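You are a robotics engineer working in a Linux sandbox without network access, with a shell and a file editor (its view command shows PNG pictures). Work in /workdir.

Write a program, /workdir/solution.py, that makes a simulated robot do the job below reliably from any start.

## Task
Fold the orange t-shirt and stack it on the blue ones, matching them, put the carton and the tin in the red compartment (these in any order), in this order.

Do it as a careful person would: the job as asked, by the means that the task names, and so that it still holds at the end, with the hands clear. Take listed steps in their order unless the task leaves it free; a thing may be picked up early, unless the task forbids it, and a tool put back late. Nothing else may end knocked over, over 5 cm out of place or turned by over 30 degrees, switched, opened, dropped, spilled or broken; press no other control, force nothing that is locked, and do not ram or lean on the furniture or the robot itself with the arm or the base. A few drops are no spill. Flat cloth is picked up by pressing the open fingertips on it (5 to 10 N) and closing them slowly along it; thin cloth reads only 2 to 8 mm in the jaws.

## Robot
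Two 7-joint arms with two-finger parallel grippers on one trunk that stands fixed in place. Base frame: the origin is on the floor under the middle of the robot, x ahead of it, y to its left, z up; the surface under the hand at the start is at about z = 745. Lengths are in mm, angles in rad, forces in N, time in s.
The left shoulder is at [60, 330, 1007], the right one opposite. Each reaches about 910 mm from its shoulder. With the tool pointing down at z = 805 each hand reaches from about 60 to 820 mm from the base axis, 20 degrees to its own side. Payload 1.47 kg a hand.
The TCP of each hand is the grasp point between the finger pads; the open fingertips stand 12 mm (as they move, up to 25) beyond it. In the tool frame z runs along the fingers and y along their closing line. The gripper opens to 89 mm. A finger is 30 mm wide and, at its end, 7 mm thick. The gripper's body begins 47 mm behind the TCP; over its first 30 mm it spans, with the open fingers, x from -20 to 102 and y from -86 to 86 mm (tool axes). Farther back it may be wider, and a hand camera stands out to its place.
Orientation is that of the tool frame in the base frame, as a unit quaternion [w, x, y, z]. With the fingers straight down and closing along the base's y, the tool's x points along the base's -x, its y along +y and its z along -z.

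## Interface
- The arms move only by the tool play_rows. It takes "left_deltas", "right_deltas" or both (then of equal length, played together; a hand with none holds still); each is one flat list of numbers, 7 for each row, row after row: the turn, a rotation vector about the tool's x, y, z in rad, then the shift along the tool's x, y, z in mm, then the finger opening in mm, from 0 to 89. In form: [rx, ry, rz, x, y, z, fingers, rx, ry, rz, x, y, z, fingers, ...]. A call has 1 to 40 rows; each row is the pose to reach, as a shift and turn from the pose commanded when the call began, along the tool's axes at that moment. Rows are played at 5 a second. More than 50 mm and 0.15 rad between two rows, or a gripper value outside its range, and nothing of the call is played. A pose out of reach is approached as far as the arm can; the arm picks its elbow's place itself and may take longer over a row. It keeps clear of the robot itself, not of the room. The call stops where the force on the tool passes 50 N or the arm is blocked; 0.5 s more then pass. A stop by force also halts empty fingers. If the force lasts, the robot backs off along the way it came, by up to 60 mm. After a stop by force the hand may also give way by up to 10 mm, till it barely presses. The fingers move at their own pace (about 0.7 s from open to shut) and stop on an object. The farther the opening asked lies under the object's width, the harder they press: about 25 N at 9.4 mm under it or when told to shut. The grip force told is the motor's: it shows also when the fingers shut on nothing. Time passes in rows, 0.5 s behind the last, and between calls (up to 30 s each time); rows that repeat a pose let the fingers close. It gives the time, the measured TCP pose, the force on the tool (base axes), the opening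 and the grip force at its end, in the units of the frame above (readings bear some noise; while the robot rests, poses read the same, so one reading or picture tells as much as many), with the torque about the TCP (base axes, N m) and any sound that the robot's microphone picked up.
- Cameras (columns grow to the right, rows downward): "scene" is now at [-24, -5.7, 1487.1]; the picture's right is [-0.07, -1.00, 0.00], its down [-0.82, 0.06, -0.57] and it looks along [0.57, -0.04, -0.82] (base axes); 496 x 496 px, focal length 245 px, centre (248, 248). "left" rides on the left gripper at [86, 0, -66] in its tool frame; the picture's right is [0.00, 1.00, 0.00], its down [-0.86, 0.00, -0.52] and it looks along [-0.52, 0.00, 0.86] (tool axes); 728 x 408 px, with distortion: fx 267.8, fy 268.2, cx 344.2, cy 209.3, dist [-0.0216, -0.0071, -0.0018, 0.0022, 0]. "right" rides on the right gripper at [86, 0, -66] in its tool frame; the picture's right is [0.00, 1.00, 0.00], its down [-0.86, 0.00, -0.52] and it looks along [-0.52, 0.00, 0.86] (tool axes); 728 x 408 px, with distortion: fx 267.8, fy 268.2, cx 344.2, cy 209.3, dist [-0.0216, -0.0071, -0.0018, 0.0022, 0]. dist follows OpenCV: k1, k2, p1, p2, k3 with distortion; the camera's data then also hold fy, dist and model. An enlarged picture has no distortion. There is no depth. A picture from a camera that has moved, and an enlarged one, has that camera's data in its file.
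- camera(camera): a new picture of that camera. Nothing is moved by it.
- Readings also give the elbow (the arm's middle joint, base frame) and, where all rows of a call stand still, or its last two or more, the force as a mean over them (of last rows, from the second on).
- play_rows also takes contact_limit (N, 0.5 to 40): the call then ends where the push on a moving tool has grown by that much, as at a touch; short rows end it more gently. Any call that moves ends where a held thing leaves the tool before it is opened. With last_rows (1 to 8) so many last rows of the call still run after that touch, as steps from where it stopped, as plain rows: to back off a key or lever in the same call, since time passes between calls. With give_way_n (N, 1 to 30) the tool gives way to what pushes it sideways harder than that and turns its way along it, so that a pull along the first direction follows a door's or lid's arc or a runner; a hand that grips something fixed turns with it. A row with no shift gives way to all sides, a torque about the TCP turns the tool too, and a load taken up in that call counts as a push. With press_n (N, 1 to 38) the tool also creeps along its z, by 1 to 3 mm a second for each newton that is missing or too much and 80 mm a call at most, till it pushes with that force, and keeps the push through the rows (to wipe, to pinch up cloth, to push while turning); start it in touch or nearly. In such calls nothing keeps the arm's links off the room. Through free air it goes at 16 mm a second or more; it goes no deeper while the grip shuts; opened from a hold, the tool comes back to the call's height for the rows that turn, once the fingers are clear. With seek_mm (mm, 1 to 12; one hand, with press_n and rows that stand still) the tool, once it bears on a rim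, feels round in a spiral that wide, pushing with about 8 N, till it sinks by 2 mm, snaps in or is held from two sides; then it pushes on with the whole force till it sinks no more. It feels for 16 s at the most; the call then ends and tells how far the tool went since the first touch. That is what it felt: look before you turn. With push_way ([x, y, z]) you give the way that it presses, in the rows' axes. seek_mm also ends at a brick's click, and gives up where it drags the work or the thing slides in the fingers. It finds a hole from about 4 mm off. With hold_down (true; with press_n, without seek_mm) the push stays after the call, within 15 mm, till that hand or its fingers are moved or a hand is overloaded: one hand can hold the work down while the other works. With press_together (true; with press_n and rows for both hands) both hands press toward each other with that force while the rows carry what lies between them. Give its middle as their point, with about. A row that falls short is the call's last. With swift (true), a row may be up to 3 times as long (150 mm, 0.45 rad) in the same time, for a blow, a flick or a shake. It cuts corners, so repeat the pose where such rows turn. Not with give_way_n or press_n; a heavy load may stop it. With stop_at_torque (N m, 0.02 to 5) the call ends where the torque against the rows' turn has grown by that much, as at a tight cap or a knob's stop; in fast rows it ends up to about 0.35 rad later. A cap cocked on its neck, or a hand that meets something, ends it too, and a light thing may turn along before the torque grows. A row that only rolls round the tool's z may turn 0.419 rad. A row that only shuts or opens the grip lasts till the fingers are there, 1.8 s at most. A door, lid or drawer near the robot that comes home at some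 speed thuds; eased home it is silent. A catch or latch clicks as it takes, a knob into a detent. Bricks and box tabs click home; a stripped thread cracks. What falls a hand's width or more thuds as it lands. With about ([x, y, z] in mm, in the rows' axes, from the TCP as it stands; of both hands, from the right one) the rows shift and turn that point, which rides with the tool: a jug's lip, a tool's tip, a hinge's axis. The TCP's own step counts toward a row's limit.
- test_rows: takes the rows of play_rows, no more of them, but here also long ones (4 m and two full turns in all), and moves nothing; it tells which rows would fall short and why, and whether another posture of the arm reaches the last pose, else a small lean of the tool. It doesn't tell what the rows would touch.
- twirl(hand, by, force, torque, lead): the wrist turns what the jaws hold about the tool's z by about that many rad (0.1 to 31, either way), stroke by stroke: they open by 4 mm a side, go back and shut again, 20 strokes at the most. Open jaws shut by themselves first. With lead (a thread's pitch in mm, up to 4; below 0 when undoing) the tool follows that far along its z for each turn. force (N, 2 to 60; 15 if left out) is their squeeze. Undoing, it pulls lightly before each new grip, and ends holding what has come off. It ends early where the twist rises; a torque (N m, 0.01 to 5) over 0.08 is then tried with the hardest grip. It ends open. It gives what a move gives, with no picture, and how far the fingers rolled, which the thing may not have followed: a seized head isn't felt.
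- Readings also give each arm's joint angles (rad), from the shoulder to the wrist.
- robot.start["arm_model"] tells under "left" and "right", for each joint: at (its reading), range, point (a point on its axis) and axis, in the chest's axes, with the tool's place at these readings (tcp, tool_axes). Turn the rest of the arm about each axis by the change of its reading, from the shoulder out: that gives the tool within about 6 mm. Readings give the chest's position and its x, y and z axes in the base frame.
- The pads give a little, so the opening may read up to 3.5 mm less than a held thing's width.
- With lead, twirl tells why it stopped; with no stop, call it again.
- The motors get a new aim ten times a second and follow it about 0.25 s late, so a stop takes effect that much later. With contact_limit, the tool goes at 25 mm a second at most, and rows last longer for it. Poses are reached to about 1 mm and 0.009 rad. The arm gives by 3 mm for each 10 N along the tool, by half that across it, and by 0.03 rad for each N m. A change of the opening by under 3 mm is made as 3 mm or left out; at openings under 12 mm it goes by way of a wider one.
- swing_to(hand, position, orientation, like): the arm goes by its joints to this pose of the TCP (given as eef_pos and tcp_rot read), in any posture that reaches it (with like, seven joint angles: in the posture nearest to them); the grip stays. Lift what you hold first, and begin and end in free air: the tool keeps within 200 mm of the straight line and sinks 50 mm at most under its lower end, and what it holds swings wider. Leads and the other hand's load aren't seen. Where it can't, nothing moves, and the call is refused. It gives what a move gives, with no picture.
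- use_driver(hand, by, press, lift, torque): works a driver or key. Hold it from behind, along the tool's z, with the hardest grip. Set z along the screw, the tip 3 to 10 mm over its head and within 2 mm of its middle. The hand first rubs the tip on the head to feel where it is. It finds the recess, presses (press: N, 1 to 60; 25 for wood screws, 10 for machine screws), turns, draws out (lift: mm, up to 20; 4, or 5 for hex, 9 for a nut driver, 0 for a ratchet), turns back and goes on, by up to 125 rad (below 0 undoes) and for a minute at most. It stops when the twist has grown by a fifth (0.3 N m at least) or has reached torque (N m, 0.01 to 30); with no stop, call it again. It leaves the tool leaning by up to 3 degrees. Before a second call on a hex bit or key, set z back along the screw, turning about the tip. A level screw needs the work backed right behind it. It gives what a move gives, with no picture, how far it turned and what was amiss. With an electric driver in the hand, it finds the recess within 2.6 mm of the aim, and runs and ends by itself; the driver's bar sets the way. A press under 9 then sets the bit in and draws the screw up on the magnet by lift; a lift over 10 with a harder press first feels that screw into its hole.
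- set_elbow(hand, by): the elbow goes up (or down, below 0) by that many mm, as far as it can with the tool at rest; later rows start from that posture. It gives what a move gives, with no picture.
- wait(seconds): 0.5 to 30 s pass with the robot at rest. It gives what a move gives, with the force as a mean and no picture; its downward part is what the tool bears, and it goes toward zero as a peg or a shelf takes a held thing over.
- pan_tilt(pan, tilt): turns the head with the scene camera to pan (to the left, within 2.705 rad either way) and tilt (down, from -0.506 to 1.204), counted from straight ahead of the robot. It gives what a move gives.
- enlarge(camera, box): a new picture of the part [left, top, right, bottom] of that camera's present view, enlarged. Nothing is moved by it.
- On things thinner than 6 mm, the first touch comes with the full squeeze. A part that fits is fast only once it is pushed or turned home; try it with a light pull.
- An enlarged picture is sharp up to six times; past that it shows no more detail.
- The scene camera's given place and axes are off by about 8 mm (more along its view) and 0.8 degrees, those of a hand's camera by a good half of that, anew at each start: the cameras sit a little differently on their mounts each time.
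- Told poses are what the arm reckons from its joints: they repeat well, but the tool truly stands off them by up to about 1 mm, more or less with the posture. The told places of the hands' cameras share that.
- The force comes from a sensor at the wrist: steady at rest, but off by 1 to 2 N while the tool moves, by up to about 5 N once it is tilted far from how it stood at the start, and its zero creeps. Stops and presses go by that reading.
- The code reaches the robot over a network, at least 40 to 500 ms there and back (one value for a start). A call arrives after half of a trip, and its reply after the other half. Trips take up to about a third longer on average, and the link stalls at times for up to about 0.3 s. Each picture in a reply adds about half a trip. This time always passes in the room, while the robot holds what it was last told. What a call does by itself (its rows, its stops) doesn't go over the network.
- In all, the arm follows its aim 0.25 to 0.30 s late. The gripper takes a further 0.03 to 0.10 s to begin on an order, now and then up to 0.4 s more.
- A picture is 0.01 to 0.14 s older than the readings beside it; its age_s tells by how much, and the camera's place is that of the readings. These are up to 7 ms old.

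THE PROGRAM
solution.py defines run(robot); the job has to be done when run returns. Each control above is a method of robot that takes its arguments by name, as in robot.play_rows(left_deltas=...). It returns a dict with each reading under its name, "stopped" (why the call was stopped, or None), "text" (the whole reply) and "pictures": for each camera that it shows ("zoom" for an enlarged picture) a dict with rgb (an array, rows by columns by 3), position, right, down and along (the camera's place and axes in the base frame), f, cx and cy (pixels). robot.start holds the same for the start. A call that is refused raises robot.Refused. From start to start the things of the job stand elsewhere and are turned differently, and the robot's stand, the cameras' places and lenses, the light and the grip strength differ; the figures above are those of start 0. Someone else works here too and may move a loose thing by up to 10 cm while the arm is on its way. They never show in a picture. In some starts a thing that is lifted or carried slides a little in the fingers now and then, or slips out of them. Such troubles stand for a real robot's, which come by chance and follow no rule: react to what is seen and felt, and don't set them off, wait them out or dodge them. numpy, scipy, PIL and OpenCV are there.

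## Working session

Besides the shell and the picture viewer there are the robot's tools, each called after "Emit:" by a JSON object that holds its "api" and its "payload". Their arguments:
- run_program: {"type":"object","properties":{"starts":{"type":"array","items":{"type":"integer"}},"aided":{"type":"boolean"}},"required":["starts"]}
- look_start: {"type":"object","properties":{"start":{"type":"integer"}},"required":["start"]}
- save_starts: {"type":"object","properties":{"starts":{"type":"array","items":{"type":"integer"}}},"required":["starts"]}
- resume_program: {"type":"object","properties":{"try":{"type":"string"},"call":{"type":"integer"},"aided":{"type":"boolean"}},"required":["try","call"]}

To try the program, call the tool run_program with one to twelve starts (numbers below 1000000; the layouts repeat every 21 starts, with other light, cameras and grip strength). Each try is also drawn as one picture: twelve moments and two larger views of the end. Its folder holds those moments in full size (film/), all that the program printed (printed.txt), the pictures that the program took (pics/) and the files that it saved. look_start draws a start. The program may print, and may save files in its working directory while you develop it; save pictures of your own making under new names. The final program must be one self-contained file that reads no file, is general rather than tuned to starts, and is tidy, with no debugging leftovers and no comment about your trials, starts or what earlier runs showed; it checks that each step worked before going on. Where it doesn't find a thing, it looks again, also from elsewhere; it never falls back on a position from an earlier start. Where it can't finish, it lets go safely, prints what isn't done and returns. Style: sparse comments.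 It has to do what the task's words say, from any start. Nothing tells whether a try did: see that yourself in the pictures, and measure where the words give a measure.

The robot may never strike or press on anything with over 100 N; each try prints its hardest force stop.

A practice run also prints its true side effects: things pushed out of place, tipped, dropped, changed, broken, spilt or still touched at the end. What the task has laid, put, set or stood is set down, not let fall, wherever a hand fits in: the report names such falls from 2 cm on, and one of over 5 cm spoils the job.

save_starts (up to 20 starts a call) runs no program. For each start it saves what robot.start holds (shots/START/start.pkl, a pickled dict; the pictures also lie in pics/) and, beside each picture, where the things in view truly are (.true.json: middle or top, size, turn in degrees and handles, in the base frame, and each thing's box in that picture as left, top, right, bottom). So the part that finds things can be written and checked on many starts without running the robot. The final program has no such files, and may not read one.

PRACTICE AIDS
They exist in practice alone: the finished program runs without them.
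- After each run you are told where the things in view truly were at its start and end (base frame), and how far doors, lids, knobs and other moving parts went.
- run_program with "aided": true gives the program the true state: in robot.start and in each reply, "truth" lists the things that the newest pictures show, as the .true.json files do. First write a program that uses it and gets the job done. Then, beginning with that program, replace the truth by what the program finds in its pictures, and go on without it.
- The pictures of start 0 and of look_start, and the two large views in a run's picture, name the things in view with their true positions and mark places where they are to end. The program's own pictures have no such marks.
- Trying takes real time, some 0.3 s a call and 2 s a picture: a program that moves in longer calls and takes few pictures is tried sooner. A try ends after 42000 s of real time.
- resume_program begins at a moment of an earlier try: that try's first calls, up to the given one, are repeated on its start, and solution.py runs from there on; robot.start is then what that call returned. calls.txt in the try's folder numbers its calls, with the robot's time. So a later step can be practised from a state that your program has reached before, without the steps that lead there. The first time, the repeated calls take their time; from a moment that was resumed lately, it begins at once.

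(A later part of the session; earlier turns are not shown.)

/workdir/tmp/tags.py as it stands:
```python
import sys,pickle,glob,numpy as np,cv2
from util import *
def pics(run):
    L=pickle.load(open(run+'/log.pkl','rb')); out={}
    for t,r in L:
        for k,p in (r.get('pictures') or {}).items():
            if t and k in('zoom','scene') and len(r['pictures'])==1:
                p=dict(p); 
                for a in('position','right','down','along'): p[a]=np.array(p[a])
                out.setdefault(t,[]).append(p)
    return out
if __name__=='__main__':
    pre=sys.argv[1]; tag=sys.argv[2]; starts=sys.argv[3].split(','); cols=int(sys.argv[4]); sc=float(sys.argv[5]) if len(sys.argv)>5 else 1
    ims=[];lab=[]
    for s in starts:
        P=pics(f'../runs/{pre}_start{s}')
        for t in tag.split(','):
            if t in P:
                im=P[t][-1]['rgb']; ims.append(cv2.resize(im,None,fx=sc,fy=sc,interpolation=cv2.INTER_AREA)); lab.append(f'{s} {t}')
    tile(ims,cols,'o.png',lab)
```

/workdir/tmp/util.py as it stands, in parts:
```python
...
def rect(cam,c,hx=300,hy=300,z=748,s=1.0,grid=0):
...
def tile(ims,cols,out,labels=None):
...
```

View /workdir/tmp/o1.png

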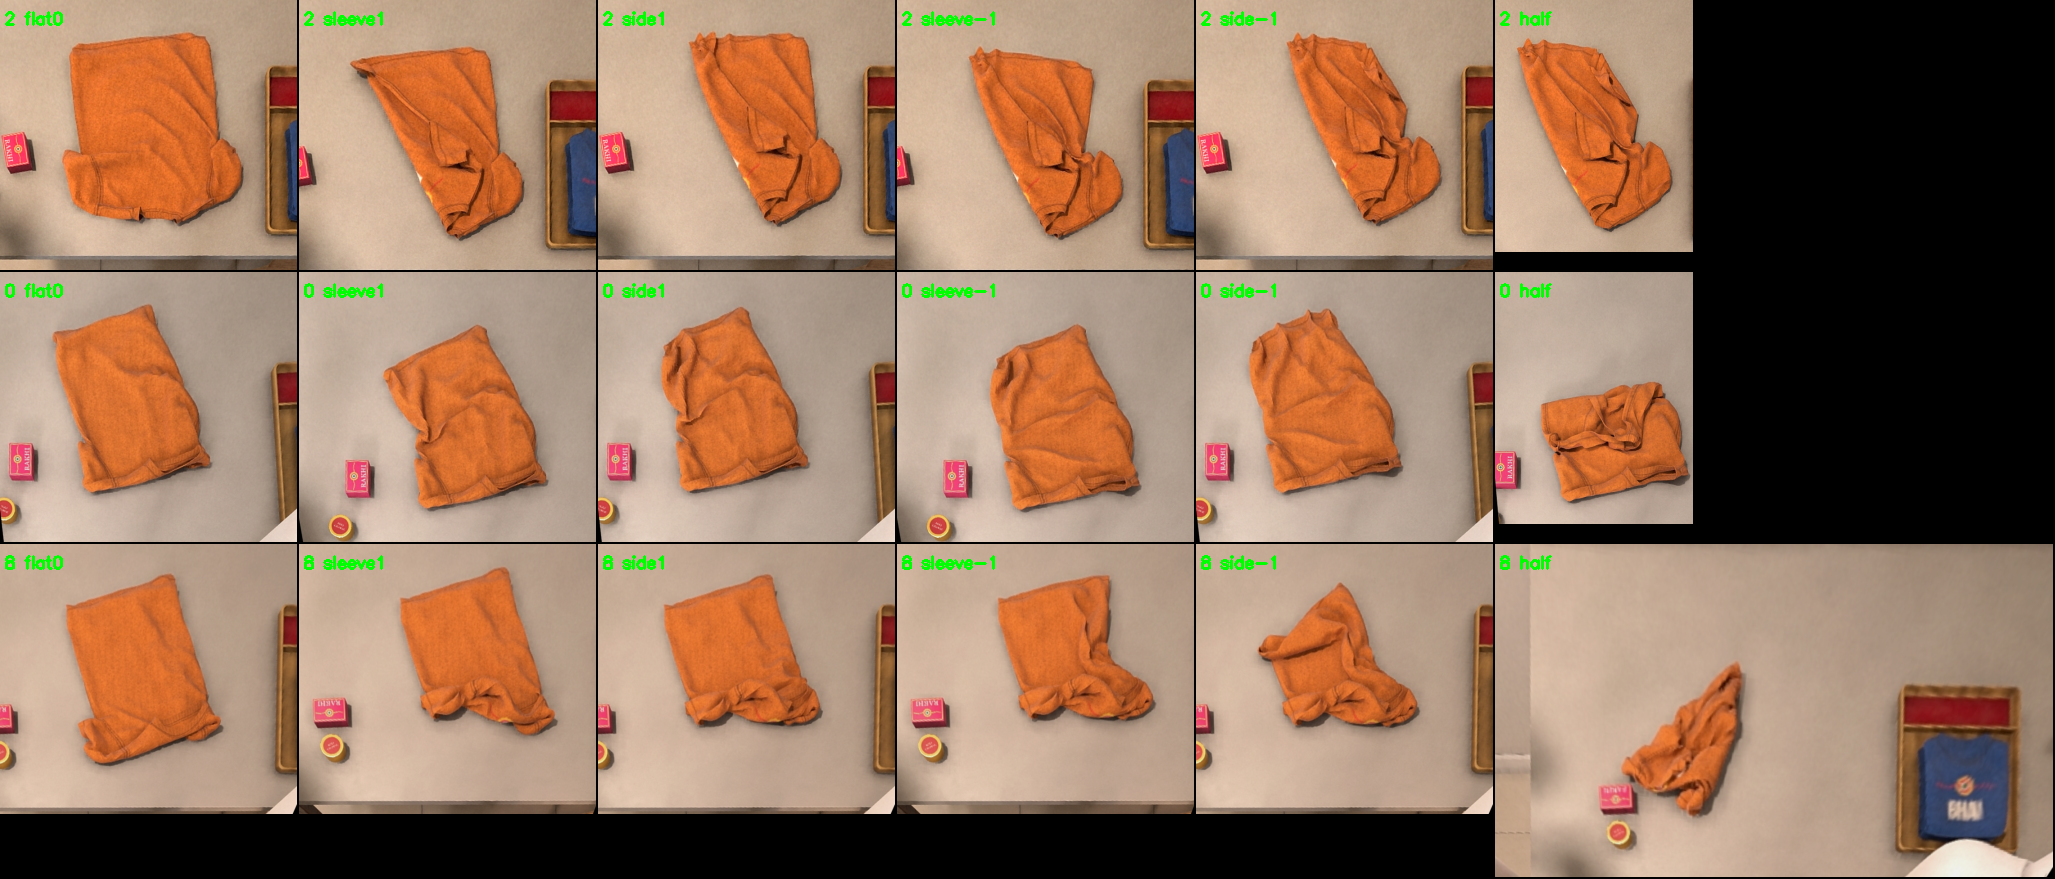

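View /workdir/tmp/o2.png

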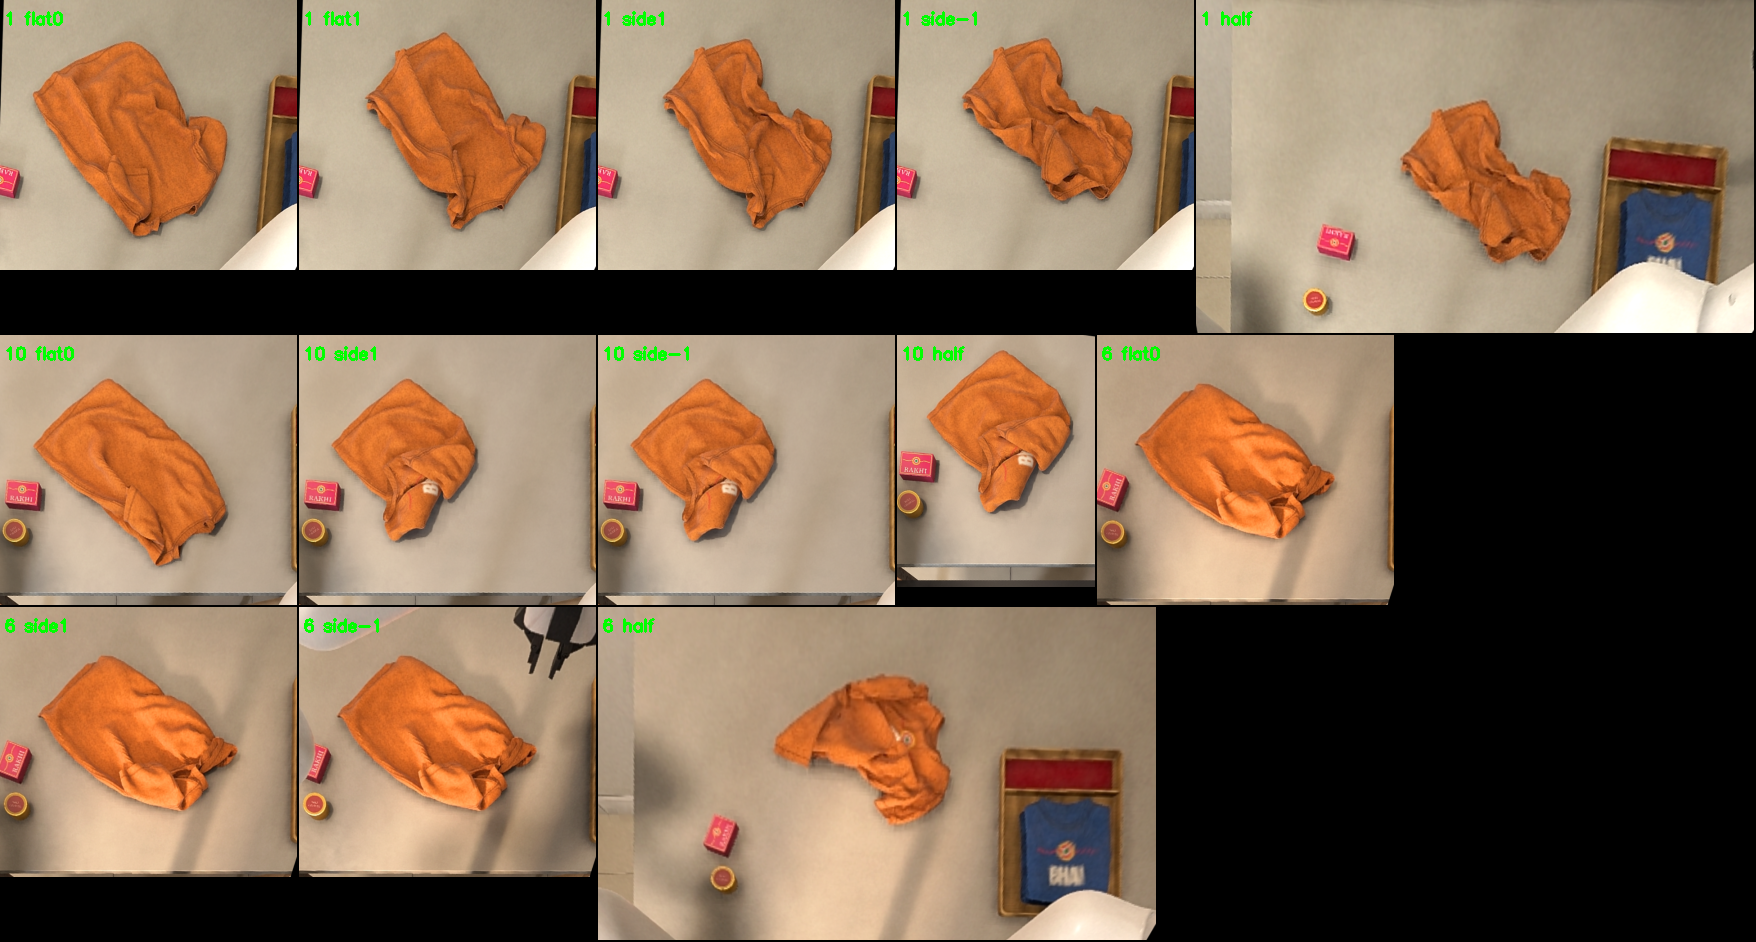

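```bash
cd /workdir; cat dev/e6.py; cd tmp; python - <<'E'
from tags import *
P=pics('../runs/008_start0'); print({k:len(v) for k,v in P.items()})
E
```

```text
def posture(b,h,q):
    z=frame(q)[:,2]; d=q[:3]-247*z-b.shoulder(h); d=d-76*unit(d-z*(d@z))
    az=angle(d); r=min(np.linalg.norm(d),645)
    j4=PI+0.4-np.arccos((297.7**2+351.2**2-r*r)/(2*297.7*351.2))
    j2=np.arctan2(np.hypot(*d[:2]),d[2])-np.arccos((297.7**2+r*r-351.2**2)/(2*297.7*r))-0.177
    return [float(x) for x in (-SIDE[h]*az,j2,0,j4,0,PI-j2-j4-q[4:6]@heading(az),SIDE[h]*(q[3]-az)-PI)]
def swing(b,h,q):
    x,y,z,w=Rot.from_matrix(frame(q)).as_quat()
    try:
        b.note(b.r.swing_to(hand=h,position=[float(v) for v in q[:3]],orientation=[float(v) for v in (w,x,y,z)],like=posture(b,h,q)))
        b.q[h]=edit(q,grip=b.q[h][6]); show(b,'swing')
        say('   j',b.last[h+'_joint angles'],np.round(posture(b,h,q),2).tolist())
        if np.linalg.norm(b.pos(h)-q[:3])>8: b.sync(h)
    except b.r.Refused as e:
        say('REFUSED',h,q,e); b.fast({h:q},'rows instead')
def at(b,h,xy,height,yaw,lean=(0,0),grip=0):
    q=pose(xy,0,yaw,lean,grip)
    for _ in range(40):
        q[:3]=np.array([xy[0],xy[1],TABLE+height])-25*frame(q)[:,2]
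        if b.stretch(h,q)<628: break
        q[4:6]+=0.03*heading(b.azimuth(h,q))
    return q
def tip(b,h): return b.q[h][:3]+25*frame(b.q[h])[:,2]
def park(b,hands=HANDS):
    for h in hands:
        xy=[540,560] if h=='left' else [540,max(-560,b.tray[1]-60)]
        swing(b,h,pose(xy,1010,b.yaw_for(h,xy,b.q[h][3],period=2*PI) if abs(b.q[h][3]-SIDE[h]*PI)<2 else SIDE[h]*PI))
def pinch(b,spots,w,thick=6,shift=None):
    for h,(xy,yaw) in spots.items(): swing(b,h,edit(at(b,h,xy,170,yaw),grip=w))
    low={h:at(b,h,xy,0,yaw,grip=w) for h,(xy,yaw) in spots.items()}
    low={h:edit(q,by=(0,0,thick+2+15*np.linalg.norm(q[4:6]))) for h,q in low.items()}
    b.go({h:[edit(q,by=(0,0,25)),q] for h,q in low.items()},'near',step=[48,14])
    rows={}
    for h in spots:
        s=np.zeros(3); s[:2]=0 if shift is None else shift[h]
        rows[h]=[b.q[h]]*3+([edit(b.q[h],grip=w*(1-t),by=s*t) for t in (.25,.5,.75,1,1)] if shift else [edit(b.q[h],grip=g) for g in (w/2,0)])
    b.play(rows,'closed',press_n=7)
def release(b,hands,w=36,back=70):
    goals={}
    for h in hands:
        q=edit(b.q[h],grip=w); up=edit(q,by=-back*frame(q)[:,2])
        goals[h]=[q,edit(q,by=-15*frame(q)[:,2]),up,b.within(h,edit(up,z=TABLE+190))]
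    b.go(goals,'let go',step=[48,15,30,48])
def look(b,tag):
    park(b); scene_zoom(b,[b.edge+270,b.yc+20],330,tag=tag); show(b,'LOOK '+tag)
def closing(b,h,xy,d,near): return b.yaw_for(h,xy,angle(d)+PI/2,near=near)
def fold_path(b,h,p,d,r,slack,lean,n=7,end_h=12):
    """tip at p, r from the fold line, moving along d."""
    yaw=b.q[h][3]; r2=r-slack; out=[]
    for f in np.linspace(0,1,n+1)[1:]:
        ph=PI*f; rr=r+(r2-r)*f
        out.append(at(b,h,p+d*(r-rr*np.cos(ph)),6+(end_h-6)*f+0.72*rr*np.sin(ph),yaw,-d*lean*f))
    return out
def corners(b):
    s=truth(b); return [np.array(p[:2]) for p in s['own_corners']],np.array(s['centre'][:2]),np.array(s['neck'][:2])
def run(robot):
    b=Bot(robot); b.dumped=0
    try: main(b,layout(robot))
    finally: b.dump()
def main(b,n):
    v=n%12; W=(36,26)[v%2]; LEAN=(0.15,0.6)[v//2%2]; say('variant',v,W,LEAN)
    k=truth(b,'red compartment'); ky=np.radians(k['yaw']+90); b.tray=np.array(k['top'][:2])-134*heading(ky); yc=b.yc=b.tray[1]+375; edge=b.edge=b.tray[0]-205
    for x,dy in ((380,110),(640,110)):
        b.fast({h:pose([x,yc+SIDE[h]*dy],TABLE+(75 if x<500 else 150),b.q[h][3],(-0.35,0) if x<500 else (-.1,0),0) for h in HANDS},'cal',hold=2); scene_zoom(b,[x,yc],150,TABLE+50,'cal')
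    b.fast({h:pose([480,yc+SIDE[h]*170],1000,b.q[h][3],grip=40) for h in HANDS})
    look(b,'heap'); b.zoom('scene',[60,120,460,400],'all')
    C,c,neck=corners(b); d=unit(C[2]-c); A=C[2]-d*(22,8,14)[v%3]
    pinch(b,{'left':(A,b.yaw_for('left',A,angle(d),near=PI*.8))},36,10)
    q=b.q['left']; e=[edge+290,yc-120]
    b.go({'left':[edit(q,z=850),at(b,'left',e,80,q[3]),at(b,'left',e,20,q[3])]},'drag',step=42); release(b,['left'])
    look(b,'dragged')
    C,c,neck=corners(b); spots={}; D={}
    for h,i in (('right',2),('left',3)):
        D[h]=unit(C[i]-c); P=C[i]-D[h]*(22 if v<6 else 10); spots[h]=(P,b.yaw_for(h,P,angle(D[h]),near=SIDE[h]*PI*1.4))
    pinch(b,spots,36,8)
    rot=0.45; ax=heading(rot+PI/2); dr=-heading(rot); half=max(180,np.linalg.norm(spots['left'][0]-spots['right'][0])/2)
    yaw={h:b.yaw_for(h,[500,yc+SIDE[h]*200],rot+PI/2) for h in HANDS}
    end=np.array([edge+135,yc-5]); Q=lambda back,z:{h:at(b,h,end-dr*back+SIDE[h]*half*ax,z,yaw[h]) for h in HANDS}
    b.go({h:[b.within(h,edit(b.q[h],z=850)),Q(270,390)[h]] for h in HANDS},'lift',step=42,hold=1)
    h0=half; half=245; b.go(Q(270,390),'stretch',step=4,contact_limit=3)
    half=np.linalg.norm(tip(b,'left')-tip(b,'right'))/2-6; say('half',h0,half)
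    if v%4<2: b.fast({h:[Q(270,390)[h],Q(230,340)[h],Q(300,390)[h],Q(230,340)[h],Q(280,390)[h]] for h in HANDS},'shake',hold=3)
    scene_zoom(b,[edge+380,yc+60],300,950,tag='hang')
    b.go({h:[Q(bk,z)[h] for bk,z in ((270,330),(210,200),(110,80),(0,14))] for h in HANDS},'lay',step=38); release(b,HANDS)
    look(b,'laid')
    pair=(0,3)
    for turn in range(2 if v>=8 else 1):
        C,c,neck=corners(b); H,S=C[pair[0]],C[pair[1]]
        hands=('left','right') if not (v>=8 and turn==0) else ('left','right')
        if turn==0 and v>=8: H,S=C[0],C[3]
        line=unit(H-S); inward=perp(line)*np.sign(perp(line)@(c-H)); P={'left':H-line*12+inward*12,'right':S+line*6+inward*8}
        say('side length',np.linalg.norm(H-S))
        spots={h:(P[h],closing(b,h,P[h],inward,angle(line)-PI/2+(PI*1.5 if h=='left' else -PI*1.5))) for h in HANDS}
        pinch(b,spots,W,8)
        # hold line: cuff hand leads by 92 of 300
        half=143; tilt=-0.31; ax=heading(PI/2+tilt); dr=-heading(-0.16)
        yaw={h:b.q[h][3]+wrap(PI/2+tilt-angle(line)) for h in HANDS}
        end=np.array([edge+50+46-92,yc+55]); Q=lambda back,z:{h:at(b,h,end-dr*back+SIDE[h]*half*ax,z,yaw[h]) for h in HANDS}
        b.go({h:[b.within(h,edit(b.q[h],z=880)),Q(380,465)[h]] for h in HANDS},'lift',step=42,hold=3)
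        scene_zoom(b,[edge+380,yc],300,980,tag='hang2')
        b.go({h:[Q(bk,z)[h] for bk,z in ((380,400),(310,240),(170,90),(40,20),(0,12))] for h in HANDS},'lay',step=38)
        b.zoom('scene',[100,130,400,400],'held')
        break
    d=np.array([1.,0]); r={'left':133-90-W/2,'right':226-90-W/2}
    b.go({h:fold_path(b,h,tip(b,h)[:2],d,r[h],4,LEAN) for h in HANDS},'fold1',step=40)
    b.zoom('scene',[100,130,400,400],'f1held'); release(b,HANDS,W+4)
    look(b,'fold1')
    C,c,neck=corners(b); H,S=C[1],C[2]; vv=heading(angle(H-S)-0.31); d=perp(vv)
    P={'left':H-vv*12+d*12,'right':S+vv*6+d*8}; say('far side',np.linalg.norm(H-S),np.degrees(angle(vv)))
    pinch(b,{h:(P[h],closing(b,h,P[h],d,SIDE[h]*PI*1.5)) for h in HANDS},W,5,shift={h:d*W/2 for h in HANDS})
    b.go({h:fold_path(b,h,tip(b,h)[:2],d,r[h],4,LEAN,end_h=16) for h in HANDS},'fold2',step=40); release(b,HANDS,W+4)
    look(b,'fold2')
    C,c,neck=corners(b); M=(C[0]+C[1])/2; d=unit(neck-M); L=np.linalg.norm(neck-M); say('length',L)
    P=M+d*14; h='right'; wide=v//4%2==1
    pinch(b,{h:(P,closing(b,h,P,perp(d) if wide else d,-PI))},76 if wide else W,8,shift=None if wide else {h:d*W/2})
    b.go({h:fold_path(b,h,tip(b,h)[:2],d,168,10,min(LEAN,.4),n=9,end_h=24)},'half',step=40); release(b,[h],70 if wide else W+4)
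    look(b,'half')
    E=M+d*195; inset=(12,30,20)[v%3]; P=E+d*inset; say('inset',inset)
    pinch(b,{h:(P,closing(b,h,P,d,-PI*1.5))},44,16)
    yaw=b.q[h][3]+wrap(ky-angle(d)+0); say('yaw',b.q[h][3],yaw)
    pile=np.array(truth(b,'red compartment')['top'][:2])-180*heading(ky); f=heading(ky)
    end=pile-f*88
    b.go({h:[at(b,h,P+d*50,120,b.q[h][3]),at(b,h,P+d*140,290,b.q[h][3]),at(b,h,end+f*225,300,yaw)]},'carry',step=40,hold=3)
    b.pic('scene','hang3')
    b.go({h:[at(b,h,end+f*bk,47+z,yaw,f*l) for bk,z,l in ((215,205,0),(170,130,.1),(90,60,.25),(0,20,.4))]},'onto',step=30)
    release(b,[h],44)
    swing(b,h,pose(pile+f*30,1060,b.yaw_for(h,pile,-PI,period=2*PI),f*-0.0,89)); b.go({h:edit(b.q[h],grip=89,lean=(.3,0))}); b.zoom('right',[144,0,544,400],'top')
    swing(b,h,pose([520,yc+50],1000,-PI)); scene_zoom(b,pile,190,790,'end')
{'cal': 2, 'heap': 1, 'all': 1, 'dragged': 1, 'hang': 1, 'laid': 1, 'hang2': 1, 'held': 1, 'f1held': 1, 'fold1': 1, 'fold2': 1, 'half': 1, 'hang3': 1, 'top': 1, 'end': 1}
```

```bash
cd /workdir/tmp; python - <<'E'
from tags import *
ims=[];lab=[]
for s in (0,1,2,3,4,5):
    P=pics(f'../runs/008_start{s}')
    for t in ('laid','held','f1held','fold1','fold2','half'):
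        p=P[t][-1]
        c=[540,-80]
        ims.append(rect(p,c,300,300,748,0.5)); lab.append(f'{s} {t}')
tile(ims,6,'o.png',lab)
E
```

```text
(no output)
```

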